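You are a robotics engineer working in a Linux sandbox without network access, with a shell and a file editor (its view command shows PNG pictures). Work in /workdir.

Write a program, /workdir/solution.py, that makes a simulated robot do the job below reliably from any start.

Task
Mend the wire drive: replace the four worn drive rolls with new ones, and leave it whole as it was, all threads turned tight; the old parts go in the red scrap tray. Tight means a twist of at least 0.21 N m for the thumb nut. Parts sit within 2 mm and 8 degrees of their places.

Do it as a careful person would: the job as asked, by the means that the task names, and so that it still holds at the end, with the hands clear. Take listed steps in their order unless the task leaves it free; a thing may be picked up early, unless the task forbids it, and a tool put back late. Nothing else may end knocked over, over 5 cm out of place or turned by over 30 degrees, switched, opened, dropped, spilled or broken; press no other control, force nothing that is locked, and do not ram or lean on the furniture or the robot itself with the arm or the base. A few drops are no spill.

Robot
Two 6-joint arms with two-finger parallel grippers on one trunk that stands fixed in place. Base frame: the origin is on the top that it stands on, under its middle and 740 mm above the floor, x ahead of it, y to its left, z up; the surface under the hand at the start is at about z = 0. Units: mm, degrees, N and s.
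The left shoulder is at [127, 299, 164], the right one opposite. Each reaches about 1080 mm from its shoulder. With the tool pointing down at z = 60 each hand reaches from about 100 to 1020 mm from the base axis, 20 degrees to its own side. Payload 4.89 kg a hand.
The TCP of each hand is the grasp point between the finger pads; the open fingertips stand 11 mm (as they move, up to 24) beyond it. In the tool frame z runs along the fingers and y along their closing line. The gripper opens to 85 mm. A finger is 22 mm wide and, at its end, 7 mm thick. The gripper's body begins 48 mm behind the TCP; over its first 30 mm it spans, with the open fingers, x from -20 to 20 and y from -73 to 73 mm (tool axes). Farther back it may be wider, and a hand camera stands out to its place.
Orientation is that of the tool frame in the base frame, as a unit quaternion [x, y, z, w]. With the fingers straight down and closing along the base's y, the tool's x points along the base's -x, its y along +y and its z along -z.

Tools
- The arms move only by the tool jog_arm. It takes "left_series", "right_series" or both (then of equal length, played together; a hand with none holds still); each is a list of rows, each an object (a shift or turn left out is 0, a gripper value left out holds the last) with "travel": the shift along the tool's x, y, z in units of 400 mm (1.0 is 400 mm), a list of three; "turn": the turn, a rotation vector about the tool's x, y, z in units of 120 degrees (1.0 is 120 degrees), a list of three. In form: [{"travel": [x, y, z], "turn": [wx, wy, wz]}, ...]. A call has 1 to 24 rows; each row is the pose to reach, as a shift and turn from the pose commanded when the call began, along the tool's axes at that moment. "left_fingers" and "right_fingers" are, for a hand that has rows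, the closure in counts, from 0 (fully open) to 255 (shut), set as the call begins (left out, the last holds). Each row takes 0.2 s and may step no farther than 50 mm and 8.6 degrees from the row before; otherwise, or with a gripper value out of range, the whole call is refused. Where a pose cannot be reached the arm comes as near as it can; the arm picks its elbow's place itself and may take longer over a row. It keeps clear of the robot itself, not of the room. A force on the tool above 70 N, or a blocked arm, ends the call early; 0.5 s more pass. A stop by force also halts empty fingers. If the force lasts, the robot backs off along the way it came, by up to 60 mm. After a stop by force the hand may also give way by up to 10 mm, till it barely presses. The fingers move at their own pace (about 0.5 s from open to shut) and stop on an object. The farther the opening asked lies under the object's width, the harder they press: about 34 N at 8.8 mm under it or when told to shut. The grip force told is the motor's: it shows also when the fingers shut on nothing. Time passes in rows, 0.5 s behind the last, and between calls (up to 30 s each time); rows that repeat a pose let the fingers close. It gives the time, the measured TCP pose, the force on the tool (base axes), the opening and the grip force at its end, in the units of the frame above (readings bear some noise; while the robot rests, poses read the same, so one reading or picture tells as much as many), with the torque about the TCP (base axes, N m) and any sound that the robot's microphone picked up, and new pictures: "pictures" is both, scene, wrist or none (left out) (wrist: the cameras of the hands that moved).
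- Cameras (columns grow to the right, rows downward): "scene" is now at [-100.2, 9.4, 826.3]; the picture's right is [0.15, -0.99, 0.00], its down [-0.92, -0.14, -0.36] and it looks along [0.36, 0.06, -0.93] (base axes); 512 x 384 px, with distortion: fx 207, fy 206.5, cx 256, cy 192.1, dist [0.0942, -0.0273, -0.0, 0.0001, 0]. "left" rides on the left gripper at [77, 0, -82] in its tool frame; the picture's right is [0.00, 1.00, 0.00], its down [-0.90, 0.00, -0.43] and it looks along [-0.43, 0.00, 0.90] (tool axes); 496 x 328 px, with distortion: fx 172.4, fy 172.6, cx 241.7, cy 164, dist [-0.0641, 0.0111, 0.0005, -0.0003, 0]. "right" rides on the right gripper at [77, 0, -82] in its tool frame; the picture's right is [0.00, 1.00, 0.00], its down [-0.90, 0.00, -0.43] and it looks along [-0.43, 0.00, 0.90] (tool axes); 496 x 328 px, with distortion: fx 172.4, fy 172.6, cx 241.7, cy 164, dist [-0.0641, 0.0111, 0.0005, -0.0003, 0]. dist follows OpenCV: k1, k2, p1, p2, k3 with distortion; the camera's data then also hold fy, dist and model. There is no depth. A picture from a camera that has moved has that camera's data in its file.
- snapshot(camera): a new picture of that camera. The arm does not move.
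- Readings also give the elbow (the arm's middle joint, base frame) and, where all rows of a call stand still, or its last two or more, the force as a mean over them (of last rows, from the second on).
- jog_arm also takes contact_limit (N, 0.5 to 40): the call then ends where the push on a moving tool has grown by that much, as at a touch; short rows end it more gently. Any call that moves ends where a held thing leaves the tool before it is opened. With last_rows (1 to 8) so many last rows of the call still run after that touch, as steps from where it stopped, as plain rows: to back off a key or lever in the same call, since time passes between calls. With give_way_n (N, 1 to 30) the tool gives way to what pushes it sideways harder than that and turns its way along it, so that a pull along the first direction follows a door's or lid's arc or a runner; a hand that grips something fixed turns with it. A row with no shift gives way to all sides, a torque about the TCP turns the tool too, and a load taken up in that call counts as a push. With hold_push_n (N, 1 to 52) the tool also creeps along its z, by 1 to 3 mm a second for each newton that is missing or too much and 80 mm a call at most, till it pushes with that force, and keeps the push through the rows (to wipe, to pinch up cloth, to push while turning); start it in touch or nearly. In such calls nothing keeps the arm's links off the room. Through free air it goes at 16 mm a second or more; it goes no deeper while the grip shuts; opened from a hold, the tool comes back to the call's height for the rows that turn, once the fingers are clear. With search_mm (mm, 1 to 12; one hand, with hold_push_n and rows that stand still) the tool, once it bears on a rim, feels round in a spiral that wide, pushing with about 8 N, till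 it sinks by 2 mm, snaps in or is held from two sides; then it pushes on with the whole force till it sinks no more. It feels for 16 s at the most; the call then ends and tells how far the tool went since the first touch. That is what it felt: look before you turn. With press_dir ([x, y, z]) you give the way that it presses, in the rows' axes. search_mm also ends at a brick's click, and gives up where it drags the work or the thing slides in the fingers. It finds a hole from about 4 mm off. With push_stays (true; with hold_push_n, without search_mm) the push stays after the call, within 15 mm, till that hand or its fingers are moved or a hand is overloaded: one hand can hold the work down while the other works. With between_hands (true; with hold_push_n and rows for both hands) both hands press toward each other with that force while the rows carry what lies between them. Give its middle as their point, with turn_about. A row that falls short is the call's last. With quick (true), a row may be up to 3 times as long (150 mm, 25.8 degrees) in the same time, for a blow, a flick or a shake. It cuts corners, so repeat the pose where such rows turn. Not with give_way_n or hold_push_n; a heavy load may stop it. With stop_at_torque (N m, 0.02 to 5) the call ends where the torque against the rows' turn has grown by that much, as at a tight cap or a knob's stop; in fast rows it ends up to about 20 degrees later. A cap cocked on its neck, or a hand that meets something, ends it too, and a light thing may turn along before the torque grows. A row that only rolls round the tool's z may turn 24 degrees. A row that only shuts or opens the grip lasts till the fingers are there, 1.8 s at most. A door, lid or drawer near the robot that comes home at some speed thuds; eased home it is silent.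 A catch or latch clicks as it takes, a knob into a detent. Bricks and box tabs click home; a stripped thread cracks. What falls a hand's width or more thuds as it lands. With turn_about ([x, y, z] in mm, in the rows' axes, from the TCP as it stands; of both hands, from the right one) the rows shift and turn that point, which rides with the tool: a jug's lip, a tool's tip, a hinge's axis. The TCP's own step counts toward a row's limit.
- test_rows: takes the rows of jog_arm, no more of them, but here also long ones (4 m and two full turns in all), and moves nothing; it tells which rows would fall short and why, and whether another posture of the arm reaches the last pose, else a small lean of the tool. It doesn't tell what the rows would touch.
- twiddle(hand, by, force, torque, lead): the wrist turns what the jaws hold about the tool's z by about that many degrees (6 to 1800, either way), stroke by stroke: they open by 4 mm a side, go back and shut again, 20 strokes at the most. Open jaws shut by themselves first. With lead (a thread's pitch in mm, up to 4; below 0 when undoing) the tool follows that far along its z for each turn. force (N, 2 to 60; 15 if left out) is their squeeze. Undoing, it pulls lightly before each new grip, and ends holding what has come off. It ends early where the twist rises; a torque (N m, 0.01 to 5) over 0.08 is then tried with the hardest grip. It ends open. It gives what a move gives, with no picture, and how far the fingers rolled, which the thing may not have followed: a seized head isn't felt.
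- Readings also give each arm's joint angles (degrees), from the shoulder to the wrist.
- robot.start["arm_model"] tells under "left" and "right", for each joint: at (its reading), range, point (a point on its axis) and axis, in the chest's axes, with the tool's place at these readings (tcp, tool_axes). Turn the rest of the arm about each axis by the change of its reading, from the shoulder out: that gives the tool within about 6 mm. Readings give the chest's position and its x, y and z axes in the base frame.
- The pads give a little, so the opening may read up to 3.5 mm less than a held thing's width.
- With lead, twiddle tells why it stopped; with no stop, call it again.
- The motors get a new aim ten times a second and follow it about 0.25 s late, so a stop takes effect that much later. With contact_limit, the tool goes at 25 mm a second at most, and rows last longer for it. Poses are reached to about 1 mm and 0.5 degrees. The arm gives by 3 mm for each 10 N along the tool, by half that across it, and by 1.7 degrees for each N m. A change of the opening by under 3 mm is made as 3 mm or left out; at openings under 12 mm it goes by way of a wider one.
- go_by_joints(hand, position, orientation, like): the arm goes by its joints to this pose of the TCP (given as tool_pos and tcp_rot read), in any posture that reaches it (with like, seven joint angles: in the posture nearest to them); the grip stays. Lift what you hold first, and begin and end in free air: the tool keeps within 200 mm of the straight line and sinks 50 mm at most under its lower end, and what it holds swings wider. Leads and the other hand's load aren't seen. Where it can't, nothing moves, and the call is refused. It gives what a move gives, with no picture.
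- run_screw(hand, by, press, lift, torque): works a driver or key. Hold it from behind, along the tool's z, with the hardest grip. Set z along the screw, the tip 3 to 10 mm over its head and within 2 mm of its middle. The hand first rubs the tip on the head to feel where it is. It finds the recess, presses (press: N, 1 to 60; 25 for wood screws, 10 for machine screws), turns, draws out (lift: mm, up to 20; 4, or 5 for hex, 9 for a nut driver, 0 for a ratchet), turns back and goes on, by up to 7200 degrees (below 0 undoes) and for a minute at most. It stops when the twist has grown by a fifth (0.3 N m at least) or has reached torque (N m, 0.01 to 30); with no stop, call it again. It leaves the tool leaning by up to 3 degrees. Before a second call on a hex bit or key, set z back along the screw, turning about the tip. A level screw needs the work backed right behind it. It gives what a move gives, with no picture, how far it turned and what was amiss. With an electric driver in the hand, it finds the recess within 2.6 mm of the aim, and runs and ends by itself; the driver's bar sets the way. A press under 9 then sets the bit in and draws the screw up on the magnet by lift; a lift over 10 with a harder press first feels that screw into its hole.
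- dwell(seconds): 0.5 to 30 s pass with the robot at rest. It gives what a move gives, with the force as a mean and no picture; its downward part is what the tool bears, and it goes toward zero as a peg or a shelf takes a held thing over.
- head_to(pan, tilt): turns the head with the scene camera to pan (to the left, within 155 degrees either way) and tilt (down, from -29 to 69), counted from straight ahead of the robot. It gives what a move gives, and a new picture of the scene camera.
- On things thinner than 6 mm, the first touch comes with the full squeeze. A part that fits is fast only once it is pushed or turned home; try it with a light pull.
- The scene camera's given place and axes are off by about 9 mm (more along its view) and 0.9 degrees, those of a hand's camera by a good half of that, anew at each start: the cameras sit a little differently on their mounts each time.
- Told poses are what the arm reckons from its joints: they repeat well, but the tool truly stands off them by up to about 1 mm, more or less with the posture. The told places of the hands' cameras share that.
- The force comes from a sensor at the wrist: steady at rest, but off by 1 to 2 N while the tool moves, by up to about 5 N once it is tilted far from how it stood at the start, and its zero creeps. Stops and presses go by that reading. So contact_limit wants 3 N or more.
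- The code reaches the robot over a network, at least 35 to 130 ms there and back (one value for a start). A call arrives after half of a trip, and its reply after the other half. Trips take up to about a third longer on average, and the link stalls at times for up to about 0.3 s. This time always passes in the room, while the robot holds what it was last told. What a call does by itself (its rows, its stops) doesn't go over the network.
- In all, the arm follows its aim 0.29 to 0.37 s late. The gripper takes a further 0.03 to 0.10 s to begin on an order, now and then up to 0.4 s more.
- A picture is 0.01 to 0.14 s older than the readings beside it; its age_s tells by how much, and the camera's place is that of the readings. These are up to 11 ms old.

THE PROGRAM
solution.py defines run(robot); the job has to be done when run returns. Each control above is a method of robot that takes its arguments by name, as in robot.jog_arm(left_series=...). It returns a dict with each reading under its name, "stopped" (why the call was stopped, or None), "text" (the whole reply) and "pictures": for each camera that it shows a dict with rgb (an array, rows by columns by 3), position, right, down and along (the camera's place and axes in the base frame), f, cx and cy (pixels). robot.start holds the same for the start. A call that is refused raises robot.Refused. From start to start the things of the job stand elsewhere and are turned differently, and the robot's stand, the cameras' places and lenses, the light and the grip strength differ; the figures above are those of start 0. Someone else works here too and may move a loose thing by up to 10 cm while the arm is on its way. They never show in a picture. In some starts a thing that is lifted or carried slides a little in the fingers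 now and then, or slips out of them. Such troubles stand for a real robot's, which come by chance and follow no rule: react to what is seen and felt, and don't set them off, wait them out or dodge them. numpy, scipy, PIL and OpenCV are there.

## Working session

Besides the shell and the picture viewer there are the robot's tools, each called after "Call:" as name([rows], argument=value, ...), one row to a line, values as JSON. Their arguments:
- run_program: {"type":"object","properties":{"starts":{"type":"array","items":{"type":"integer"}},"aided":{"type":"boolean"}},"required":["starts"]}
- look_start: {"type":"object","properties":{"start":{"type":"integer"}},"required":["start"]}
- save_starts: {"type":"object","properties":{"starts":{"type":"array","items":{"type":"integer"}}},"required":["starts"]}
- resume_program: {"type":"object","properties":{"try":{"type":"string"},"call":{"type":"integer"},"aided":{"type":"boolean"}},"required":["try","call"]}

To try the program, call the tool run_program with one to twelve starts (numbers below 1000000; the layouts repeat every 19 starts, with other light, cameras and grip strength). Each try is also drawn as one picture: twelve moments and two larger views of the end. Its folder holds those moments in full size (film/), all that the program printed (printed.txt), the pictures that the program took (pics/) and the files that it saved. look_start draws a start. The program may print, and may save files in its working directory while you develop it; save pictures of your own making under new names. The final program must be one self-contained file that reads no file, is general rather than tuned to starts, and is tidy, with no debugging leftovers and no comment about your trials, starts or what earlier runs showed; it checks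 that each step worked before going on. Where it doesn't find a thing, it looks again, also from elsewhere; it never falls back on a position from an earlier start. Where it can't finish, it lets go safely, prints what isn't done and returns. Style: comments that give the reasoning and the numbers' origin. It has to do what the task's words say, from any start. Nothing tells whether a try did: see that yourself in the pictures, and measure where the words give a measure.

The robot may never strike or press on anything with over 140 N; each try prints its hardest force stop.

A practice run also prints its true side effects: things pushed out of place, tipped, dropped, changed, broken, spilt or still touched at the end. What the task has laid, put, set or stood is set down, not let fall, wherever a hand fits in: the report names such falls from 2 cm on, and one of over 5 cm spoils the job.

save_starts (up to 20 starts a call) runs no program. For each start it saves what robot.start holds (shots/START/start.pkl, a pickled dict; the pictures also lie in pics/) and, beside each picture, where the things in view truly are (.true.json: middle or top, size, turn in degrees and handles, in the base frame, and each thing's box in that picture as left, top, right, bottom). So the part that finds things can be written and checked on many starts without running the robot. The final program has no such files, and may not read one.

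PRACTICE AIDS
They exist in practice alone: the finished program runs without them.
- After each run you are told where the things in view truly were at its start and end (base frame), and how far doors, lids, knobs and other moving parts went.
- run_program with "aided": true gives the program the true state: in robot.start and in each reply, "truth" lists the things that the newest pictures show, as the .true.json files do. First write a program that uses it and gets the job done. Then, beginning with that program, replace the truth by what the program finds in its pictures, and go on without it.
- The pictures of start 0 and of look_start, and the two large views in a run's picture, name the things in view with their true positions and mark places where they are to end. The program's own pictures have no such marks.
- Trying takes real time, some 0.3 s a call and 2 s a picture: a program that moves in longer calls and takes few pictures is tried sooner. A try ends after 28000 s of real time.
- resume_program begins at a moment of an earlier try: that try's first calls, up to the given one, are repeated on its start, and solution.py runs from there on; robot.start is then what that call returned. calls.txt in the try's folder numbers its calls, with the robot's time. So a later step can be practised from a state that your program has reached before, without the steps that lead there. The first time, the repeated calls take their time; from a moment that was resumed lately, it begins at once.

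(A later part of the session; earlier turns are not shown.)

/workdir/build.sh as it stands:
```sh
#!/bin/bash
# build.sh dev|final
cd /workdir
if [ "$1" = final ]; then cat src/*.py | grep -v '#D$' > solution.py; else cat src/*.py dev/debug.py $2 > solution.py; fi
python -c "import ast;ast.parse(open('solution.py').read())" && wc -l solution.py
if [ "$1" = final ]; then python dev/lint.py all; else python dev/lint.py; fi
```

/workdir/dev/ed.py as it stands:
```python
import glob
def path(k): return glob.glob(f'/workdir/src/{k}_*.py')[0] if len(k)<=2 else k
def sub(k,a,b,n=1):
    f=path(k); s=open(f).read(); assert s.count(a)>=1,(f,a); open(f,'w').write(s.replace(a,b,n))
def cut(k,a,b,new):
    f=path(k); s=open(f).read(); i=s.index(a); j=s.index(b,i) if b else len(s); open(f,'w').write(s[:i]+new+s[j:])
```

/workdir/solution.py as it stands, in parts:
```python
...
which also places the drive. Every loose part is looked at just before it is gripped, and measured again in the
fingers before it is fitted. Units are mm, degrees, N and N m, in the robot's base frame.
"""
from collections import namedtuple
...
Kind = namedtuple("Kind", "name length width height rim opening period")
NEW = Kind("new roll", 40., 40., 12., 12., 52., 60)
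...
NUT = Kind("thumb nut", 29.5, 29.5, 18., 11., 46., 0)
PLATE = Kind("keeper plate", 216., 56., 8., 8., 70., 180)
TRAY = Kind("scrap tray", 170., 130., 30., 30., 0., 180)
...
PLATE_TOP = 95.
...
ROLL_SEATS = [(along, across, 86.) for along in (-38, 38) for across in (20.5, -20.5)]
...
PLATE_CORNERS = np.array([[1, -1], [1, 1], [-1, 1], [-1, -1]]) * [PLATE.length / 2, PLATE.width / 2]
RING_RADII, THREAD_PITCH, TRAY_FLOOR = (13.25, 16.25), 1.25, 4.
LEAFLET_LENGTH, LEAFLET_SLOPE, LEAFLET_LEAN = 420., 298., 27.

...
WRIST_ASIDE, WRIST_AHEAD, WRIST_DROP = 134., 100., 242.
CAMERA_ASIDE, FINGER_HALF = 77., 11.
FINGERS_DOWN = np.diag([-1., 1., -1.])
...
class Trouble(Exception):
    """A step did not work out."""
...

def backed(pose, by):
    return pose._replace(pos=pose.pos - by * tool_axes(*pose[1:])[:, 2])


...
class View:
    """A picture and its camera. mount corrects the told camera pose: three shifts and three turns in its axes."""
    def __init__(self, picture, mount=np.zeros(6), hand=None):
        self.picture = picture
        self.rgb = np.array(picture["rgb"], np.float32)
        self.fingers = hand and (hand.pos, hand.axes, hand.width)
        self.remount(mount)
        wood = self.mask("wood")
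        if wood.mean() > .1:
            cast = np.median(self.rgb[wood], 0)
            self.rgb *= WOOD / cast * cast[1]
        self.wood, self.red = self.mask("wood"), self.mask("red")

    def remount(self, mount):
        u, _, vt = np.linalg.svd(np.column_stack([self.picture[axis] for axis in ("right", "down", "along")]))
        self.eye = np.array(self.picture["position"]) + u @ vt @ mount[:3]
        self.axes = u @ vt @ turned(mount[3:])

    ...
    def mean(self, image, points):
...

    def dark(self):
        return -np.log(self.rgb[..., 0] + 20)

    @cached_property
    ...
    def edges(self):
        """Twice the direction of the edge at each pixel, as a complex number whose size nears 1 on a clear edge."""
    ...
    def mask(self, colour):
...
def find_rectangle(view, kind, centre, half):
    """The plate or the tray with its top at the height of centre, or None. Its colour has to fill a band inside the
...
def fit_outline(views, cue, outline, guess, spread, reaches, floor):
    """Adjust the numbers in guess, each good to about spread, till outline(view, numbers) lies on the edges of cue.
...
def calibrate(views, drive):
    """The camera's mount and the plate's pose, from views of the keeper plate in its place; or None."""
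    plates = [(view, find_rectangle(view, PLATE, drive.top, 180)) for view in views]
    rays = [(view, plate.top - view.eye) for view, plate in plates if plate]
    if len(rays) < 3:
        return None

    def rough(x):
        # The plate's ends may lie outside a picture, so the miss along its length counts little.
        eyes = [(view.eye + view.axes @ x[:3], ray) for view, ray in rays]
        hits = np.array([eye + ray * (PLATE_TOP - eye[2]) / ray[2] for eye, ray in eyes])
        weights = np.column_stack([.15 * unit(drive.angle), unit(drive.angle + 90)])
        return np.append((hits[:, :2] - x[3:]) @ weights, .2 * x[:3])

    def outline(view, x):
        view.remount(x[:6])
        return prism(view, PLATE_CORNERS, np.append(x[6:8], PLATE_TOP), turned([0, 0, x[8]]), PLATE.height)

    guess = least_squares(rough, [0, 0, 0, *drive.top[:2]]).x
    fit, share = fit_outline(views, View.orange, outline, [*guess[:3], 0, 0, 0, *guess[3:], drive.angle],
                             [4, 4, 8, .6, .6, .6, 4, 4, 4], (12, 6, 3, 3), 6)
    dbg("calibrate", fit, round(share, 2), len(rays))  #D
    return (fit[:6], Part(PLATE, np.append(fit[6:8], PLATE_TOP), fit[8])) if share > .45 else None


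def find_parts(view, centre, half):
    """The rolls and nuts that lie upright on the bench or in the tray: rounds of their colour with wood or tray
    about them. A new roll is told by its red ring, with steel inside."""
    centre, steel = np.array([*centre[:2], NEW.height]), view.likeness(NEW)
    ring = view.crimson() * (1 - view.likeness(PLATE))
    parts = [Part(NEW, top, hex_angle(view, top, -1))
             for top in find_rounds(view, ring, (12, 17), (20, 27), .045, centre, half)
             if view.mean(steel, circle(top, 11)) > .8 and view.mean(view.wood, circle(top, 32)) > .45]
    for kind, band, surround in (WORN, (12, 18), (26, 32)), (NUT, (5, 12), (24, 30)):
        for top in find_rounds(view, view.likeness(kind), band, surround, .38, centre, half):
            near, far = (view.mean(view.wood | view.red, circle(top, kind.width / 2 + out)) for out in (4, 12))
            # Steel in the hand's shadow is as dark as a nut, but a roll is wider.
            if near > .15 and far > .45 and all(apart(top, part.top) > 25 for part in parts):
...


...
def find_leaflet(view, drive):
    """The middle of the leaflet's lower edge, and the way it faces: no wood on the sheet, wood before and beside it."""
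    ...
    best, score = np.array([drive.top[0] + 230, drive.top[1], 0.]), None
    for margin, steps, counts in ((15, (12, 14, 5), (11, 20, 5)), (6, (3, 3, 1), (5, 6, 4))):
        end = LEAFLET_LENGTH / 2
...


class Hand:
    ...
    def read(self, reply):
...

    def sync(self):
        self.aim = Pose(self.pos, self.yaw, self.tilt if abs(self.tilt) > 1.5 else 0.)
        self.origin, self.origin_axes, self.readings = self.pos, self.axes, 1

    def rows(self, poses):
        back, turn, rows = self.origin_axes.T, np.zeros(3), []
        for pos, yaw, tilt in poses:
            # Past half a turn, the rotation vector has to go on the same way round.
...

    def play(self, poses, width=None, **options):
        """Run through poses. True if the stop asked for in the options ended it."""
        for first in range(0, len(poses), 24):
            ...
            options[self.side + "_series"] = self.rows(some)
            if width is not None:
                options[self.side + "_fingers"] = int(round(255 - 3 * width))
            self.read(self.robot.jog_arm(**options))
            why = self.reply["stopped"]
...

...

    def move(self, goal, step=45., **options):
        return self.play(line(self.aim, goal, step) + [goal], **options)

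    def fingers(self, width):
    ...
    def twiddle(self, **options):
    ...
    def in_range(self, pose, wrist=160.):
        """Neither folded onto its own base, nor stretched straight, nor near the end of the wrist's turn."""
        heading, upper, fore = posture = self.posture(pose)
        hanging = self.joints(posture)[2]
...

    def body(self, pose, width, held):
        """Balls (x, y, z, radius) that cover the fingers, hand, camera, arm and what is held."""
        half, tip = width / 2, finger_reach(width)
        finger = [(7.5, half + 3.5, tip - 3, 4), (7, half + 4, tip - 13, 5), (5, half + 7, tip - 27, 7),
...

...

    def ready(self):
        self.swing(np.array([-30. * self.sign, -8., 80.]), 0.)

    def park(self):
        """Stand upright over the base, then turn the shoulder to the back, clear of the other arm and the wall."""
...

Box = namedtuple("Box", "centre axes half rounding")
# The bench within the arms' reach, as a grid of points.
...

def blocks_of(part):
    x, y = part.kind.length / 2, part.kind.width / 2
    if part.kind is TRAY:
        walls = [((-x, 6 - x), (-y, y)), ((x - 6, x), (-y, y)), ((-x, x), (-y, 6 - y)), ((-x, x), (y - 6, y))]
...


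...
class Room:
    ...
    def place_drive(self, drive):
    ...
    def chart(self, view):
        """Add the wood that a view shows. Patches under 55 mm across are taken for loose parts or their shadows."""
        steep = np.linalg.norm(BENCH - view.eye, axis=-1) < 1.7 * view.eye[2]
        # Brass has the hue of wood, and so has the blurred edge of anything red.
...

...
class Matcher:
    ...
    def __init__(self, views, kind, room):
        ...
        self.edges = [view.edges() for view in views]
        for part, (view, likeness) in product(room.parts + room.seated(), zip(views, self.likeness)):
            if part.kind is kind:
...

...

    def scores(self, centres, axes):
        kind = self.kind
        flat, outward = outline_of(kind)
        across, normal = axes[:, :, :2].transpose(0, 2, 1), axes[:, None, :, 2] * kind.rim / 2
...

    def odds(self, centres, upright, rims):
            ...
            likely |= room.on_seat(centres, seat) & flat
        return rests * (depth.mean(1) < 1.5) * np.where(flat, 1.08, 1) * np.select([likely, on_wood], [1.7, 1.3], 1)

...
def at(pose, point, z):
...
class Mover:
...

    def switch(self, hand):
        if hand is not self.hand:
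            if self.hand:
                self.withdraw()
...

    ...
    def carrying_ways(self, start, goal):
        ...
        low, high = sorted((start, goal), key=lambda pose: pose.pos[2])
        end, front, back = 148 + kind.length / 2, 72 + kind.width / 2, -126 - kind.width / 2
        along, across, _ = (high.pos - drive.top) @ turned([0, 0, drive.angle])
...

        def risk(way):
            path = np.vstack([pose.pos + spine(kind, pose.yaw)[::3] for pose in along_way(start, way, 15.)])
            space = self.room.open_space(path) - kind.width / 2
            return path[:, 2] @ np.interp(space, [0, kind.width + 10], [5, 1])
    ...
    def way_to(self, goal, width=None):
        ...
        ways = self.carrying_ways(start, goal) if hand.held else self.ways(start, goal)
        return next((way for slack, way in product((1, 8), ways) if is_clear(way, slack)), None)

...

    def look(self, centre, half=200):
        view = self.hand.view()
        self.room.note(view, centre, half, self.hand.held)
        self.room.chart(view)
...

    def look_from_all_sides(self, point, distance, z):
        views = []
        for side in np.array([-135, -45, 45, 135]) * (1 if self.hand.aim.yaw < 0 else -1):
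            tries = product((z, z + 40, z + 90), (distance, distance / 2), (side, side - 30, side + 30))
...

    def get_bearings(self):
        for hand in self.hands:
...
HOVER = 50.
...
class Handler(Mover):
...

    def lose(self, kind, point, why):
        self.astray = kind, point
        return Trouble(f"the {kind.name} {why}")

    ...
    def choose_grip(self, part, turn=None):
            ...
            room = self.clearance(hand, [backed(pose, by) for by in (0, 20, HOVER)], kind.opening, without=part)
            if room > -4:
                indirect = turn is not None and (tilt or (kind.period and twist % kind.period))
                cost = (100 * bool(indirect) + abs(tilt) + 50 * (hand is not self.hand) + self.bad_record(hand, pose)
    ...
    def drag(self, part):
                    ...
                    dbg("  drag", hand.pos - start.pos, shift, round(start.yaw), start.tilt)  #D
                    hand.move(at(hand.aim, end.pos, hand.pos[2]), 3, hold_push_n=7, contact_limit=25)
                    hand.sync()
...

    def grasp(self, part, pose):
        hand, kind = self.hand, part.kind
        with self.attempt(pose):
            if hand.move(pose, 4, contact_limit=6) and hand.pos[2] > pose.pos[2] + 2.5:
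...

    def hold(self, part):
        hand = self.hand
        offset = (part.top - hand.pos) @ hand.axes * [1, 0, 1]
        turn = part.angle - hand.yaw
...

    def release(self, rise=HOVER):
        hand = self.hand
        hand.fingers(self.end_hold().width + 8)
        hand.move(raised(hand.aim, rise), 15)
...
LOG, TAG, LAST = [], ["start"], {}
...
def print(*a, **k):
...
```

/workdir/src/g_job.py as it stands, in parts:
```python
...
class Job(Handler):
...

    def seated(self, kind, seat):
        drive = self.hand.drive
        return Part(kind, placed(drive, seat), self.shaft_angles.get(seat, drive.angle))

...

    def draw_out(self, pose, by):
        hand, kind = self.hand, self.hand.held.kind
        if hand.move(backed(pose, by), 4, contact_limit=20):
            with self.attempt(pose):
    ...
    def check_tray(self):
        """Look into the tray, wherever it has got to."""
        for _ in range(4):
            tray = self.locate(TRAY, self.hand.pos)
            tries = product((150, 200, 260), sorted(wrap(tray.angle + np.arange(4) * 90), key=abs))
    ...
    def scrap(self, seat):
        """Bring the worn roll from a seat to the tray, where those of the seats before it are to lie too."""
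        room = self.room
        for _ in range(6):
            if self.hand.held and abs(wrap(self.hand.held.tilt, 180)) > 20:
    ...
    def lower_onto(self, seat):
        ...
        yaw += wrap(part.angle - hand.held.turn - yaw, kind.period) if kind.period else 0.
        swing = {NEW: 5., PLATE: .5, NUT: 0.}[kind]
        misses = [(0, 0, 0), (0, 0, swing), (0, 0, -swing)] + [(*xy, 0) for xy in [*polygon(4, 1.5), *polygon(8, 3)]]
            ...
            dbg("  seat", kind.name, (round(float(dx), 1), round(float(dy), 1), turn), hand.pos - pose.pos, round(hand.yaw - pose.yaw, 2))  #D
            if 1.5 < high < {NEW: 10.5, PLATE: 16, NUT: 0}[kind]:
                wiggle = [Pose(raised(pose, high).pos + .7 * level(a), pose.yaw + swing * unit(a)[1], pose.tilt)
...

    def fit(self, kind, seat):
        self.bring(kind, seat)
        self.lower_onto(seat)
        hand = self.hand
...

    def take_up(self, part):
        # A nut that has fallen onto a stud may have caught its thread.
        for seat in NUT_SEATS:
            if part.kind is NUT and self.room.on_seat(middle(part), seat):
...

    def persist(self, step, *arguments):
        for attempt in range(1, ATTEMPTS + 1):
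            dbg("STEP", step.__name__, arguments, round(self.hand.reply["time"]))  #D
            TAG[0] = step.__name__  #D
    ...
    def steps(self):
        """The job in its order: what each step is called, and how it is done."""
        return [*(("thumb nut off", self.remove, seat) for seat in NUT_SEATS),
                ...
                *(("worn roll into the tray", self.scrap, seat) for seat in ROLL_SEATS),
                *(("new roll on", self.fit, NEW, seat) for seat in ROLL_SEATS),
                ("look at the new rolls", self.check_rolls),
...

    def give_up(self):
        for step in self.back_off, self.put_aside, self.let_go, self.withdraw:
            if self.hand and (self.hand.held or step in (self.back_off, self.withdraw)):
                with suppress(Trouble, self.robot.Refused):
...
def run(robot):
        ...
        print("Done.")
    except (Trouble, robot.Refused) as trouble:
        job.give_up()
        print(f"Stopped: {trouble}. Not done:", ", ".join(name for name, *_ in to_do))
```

```bash
cd /workdir && cat > /tmp/e6.py <<'EOF'
exec(open('/workdir/dev/ed.py').read())
# ---- behaviour
sub('a','PLATE = Kind("keeper plate", 216., 56., 8., 8., 70., 180)','PLATE = Kind("keeper plate", 216., 56., 8., 8., 67., 180)')
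sub('g','''        """The job in its order: what each step is called, and how it is done."""''',
'''        """The job in its order: what each step is called, and how it is done. Of each pair of rolls the near one
        comes off first and goes on last, so that no roll is carried over another."""''')
sub('g','self.fit, NEW, seat) for seat in ROLL_SEATS)','self.fit, NEW, seat) for seat in reversed(ROLL_SEATS))')
cut('e','    def get_bearings(self):','        room = self.room\n        room.place_drive(seen)','''    def look_ahead(self):
        """A scene picture that shows the keeper plate and, if any does, the leaflet; and where that plate is."""
        found = None
        for pan in (0, 30, -30):
            scene = View(self.robot.head_to(pan=pan, tilt=66)["pictures"]["scene"])
            plate = find_rectangle(scene, PLATE, [350, 0, PLATE_TOP], 500)
            if plate:
                found = scene, plate
                if find_leaflet(scene, plate) is not None:
                    break
        if not found:
            raise Trouble("the wire drive isn't to be seen")
        return found

    def get_bearings(self):
        """With both arms out of the picture, find the drive; then calibrate on it and chart the bench."""
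        for hand in self.hands:
            hand.park()
        scene, seen = self.look_ahead()
        LOG.append(dict(side="scene", pic=scene.picture, tag="scene"))  #D
''')
sub('g','''    except (Trouble, robot.Refused) as trouble:
        job.give_up()''','''    except Exception as trouble:
        # Whatever has gone wrong, the hand is not left holding a part.
        job.give_up()''')

# ---- comments
sub('a','''fingers before it is fitted. Units are mm, degrees, N and N m, in the robot's base frame.
''','''fingers before it is fitted. A part that slips out is searched for, picked up however it lies and turned upright,
and the step is begun again. Units are mm, degrees, N and N m, in the robot's base frame.

The layers, from the bottom: View (pictures), Hand (one arm), Room (what is where), Matcher (stray parts),
Mover (clear ways), Handler (gripping and setting down), Job (the steps).
''')
sub('a','''RING_RADII, THREAD_PITCH, TRAY_FLOOR = (13.25, 16.25), 1.25, 4.
LEAFLET''','''# The red ring on a new roll, the pitch of the 8 mm studs (M8), and the height of the tray's floor.
RING_RADII, THREAD_PITCH, TRAY_FLOOR = (13.25, 16.25), 1.25, 4.
# The leaflet is an A3 sheet that leans back behind the drive.
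LEAFLET''')
sub('a','''CAMERA_ASIDE, FINGER_HALF''','''# From the gripper's data: the hand camera's offset along the tool's x, and half a finger's width.
CAMERA_ASIDE, FINGER_HALF''')
sub('a','''def backed(pose, by):
''','''def backed(pose, by):
    """The pose drawn back along its fingers."""
''')
sub('b','''        wood = self.mask("wood")
        if wood.mean() > .1:
''','''        # The bench serves as the grey card that takes out each camera's colour cast.
        wood = self.mask("wood")
        if wood.mean() > .1:
''')
sub('b','''    def remount(self, mount):
''','''    def remount(self, mount):
        # The told axes are rounded, so they are first made square.
''')
sub('b','''    def dark(self):
''','''    def dark(self):
        """High on nuts and worn rolls. As a logarithm, it has the same edges in shadow as in light."""
''')
sub('b','''    fit, share = fit_outline(views, View.orange, outline, [*guess''','''    # A hand camera is off by some 5 mm, more along its view, and 0.5 degrees; the plate's guess is about as good.
    fit, share = fit_outline(views, View.orange, outline, [*guess''')
sub('b','''    about them. A new roll is told by its red ring, with steel inside."""''','''    about them. A new roll is told by its red ring, with steel inside. The bands of radii follow the parts' sizes,
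    and each limit is about half of what a part in plain view gives."""''')
sub('b','''    for margin, steps, counts in ((15''','''    # A coarse grid of x, y and angle over the bench behind the drive, then a fine one round the best of it.
    for margin, steps, counts in ((15''')
sub('c','''    def sync(self):
''','''    def sync(self):
        """Go on from where the hand is. A tilt under 1.5 degrees is only the arm giving way."""
''')
sub('c','''    def rows(self, poses):
''','''    def rows(self, poses):
        """Poses as jog_arm takes them: from the commanded pose, in its axes, in units of 400 mm and 120 degrees."""
''')
sub('c','''        """Run through poses. True if''','''        """Run through poses, 24 to a call. True if''')
sub('c','''            if width is not None:
''','''            if width is not None:
                # 255 counts close the 85 mm.
''')
sub('c','''    def move(self, goal, step=45., **options):
''','''    def move(self, goal, step=45., **options):
        """Go straight to a pose. Its row is repeated, as the arm follows some 0.3 s late."""
''')
sub('c','''        """Neither folded onto its own base, nor stretched straight, nor near the end of the wrist's turn."""''',
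'''        """Neither folded onto its own base, nor stretched straight, nor near the end of the wrist's turn.
        The limits lie a little inside those that test_rows reports."""''')
sub('c','''        """Balls (x, y, z, radius) that cover the fingers, hand, camera, arm and what is held."""''',
'''        """Balls (x, y, z, radius) that cover the fingers, hand, camera, arm and what is held.
        Their sizes come from the gripper's data and from its outline in the scene camera."""''')
sub('c','''    def ready(self):
''','''    def ready(self):
        """High over the bench with the fingers down, clear of everything on it."""
''')
sub('d','''Box = namedtuple''','''# An obstacle: its middle, its axes, its half sizes, and the radius of its upright edges.
Box = namedtuple''')
sub('d','''def blocks_of(part):
''','''def blocks_of(part):
    """A part as obstacles: the tray's four walls, or one box."""
''')
sub('d','''        steep = np''','''        # Seen at more than 54 degrees from above, too much of the bench is behind things.
        steep = np''')
sub('dd','''        for part, (view, likeness) in product''','''        # Parts of the same kind that are accounted for are blanked out.
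        for part, (view, likeness) in product''')
sub('dd','''    def scores(self, centres, axes):
''','''    def scores(self, centres, axes):
        """How well the views bear out the part at some poses. Rolls have a second edge, that of the bore."""
''')
sub('dd','''        return rests * (depth''','''        # Part of an outline is always hidden or faint: 1.7 lets two fifths of it do where nothing else is like it.
        return rests * (depth''')
sub('e','''    def switch(self, hand):
''','''    def switch(self, hand):
        """Let a hand take over, and park the other."""
''')
sub('e','''        end, front, back = 148''','''        # The lane runs 10 to 25 mm outside the drive's base.
        end, front, back = 148''')
sub('e','''        def risk(way):
''','''        def risk(way):
            # Height summed along the way; over things it counts five times as much as over bare wood.
''')
sub('e','''        return next((way for slack''','''        # The second round uses up most of the spare room.
        return next((way for slack''')
sub('e','''    def look(self, centre, half=200):
''','''    def look(self, centre, half=200):
        """Take a picture, and take in what it shows within half of centre."""
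''')
sub('e','''    def look_from_all_sides(self, point, distance, z):
''','''    def look_from_all_sides(self, point, distance, z):
        """Views of a point from four sides; from nearer or higher where there is no room."""
''')
sub('f','''    def lose(self, kind, point, why):
''','''    def lose(self, kind, point, why):
        """Note that a part has to be searched for round a point, and give the trouble to raise."""
''')
sub('f','''            if room > -4:
''','''            # Balls and boxes are up to 4 mm too large. Still, any overlap costs more than gripping twice, and that
            # costs more than changing hands.
            if room > -4:
''')
sub('f','''                    hand.move(at(hand.aim, end.pos''','''                    # 7 N is some times the weight of the heaviest part, the plate's 2.7 N.
                    hand.move(at(hand.aim, end.pos''')
sub('f','''    def grasp(self, part, pose):
''','''    def grasp(self, part, pose):
        """Feel down round a part and grip it. The 6 N of a touch are well over the sensor's 2 N of error."""
''')
sub('f','''    def hold(self, part):
''','''    def hold(self, part):
        """Note how a part sits in the fingers, which have centred it between them."""
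''')
sub('f','''    def release(self, rise=HOVER):
''','''    def release(self, rise=HOVER):
        """Open by no more than the 4 mm a side that the wire guides leave, and rise."""
''')
sub('g','''    def seated(self, kind, seat):
''','''    def seated(self, kind, seat):
        """A part on its seat as the working hand has measured the drive, so that this arm's own error cancels."""
''')
sub('g','''    def draw_out(self, pose, by):
''','''    def draw_out(self, pose, by):
        """Draw the held part back along the fingers. One that resists with 20 N is let go again, not forced."""
''')
sub('g','''        for _ in range(4):
            if hand.twiddle(by=1800''','''        # twiddle ends a little under the twist that it is given.
        for _ in range(4):
            if hand.twiddle(by=1800''')
sub('g','''        swing = {NEW''','''        # The steps are a little under twice the play: about 1.5 mm, 3 degrees for a roll and 0.5 for the plate.
        swing = {NEW''')
sub('g','''            if 1.5 < high <''','''            # A part that has entered but hangs on a chamfer is wiggled home under a light push.
            if 1.5 < high <''')
sub('g','''    def fit(self, kind, seat):
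''','''    def fit(self, kind, seat):
        """Put a roll or the plate on its seat, press it home, and see that it sits there."""
''')
sub('g','''    def take_up(self, part):
''','''    def take_up(self, part):
        """Grip a stray part as it lies. Where that can't be done, or has failed twice, draw it into the open."""
''')
sub('g','''    def persist(self, step, *arguments):
''','''    def persist(self, step, *arguments):
        """Do a step; after trouble, back off, fetch what has gone astray, and begin it again."""
''')
sub('g','''    def give_up(self):
''','''    def give_up(self):
        """Lay down what is held, on a free spot if there is one, and stand clear."""
''')
EOF
python /tmp/e6.py && sed -i 's/# The steps are a little under twice the play: about 1.5 mm, 3 degrees for a roll and 0.5 for the plate./# The steps follow the play of the fits: 1.5 mm, and 3 degrees for a roll or 0.5 for the plate, either way./' src/g_job.py && ./build.sh final; grep -n "dbg\|LOG\|TAG\|log(" solution.py; grep -h leaflet runs/0{19,20,25}_*/dbg.txt | awk '{print $NF}' | sort -n | head -3; grep -n "def level\|def unit\|def polygon" solution.py
```

```text
1788 solution.py
unused local values find_rounds
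unused local sector find_rounds
unused local inner find_rounds
unused local outer find_rounds
unused local cue fit_outline
unused local floor fit_outline
unused local x misses
unused local steel find_parts
unused local view hex_angle
unused local top hex_angle
unused local slope find_leaflet
unused local points find_leaflet
unused local hand standing
unused local kind all
unused local part forget
unused local replaces add
unused local points in_tray
unused local margin in_tray
unused local wood note
unused local red note
unused local points clear_of
unused local points over_views
unused local width clearance
unused local held clearance
unused local detours ways
unused local halfway ways
unused local point failures_at
unused local shift space
unused local lane spots
213:        return -np.log(self.rgb[..., 0] + 20)
218:        r, g, b = np.moveaxis(np.log(cv2.GaussianBlur(self.rgb, (0, 0), .8) + 8), -1, 0)
0.5322732051213582
0.6193384319543839
0.7393789092699686
75:def unit(angle):
79:def level(angle):
118:def polygon(count, radius):
```

```bash
cd /workdir; cp solution.py keep/final_026.py; python -c "
import importlib.util as u
s=u.spec_from_file_location('s','solution.py'); m=u.module_from_spec(s); s.loader.exec_module(m); print('ok')"
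```

```text
ok
```

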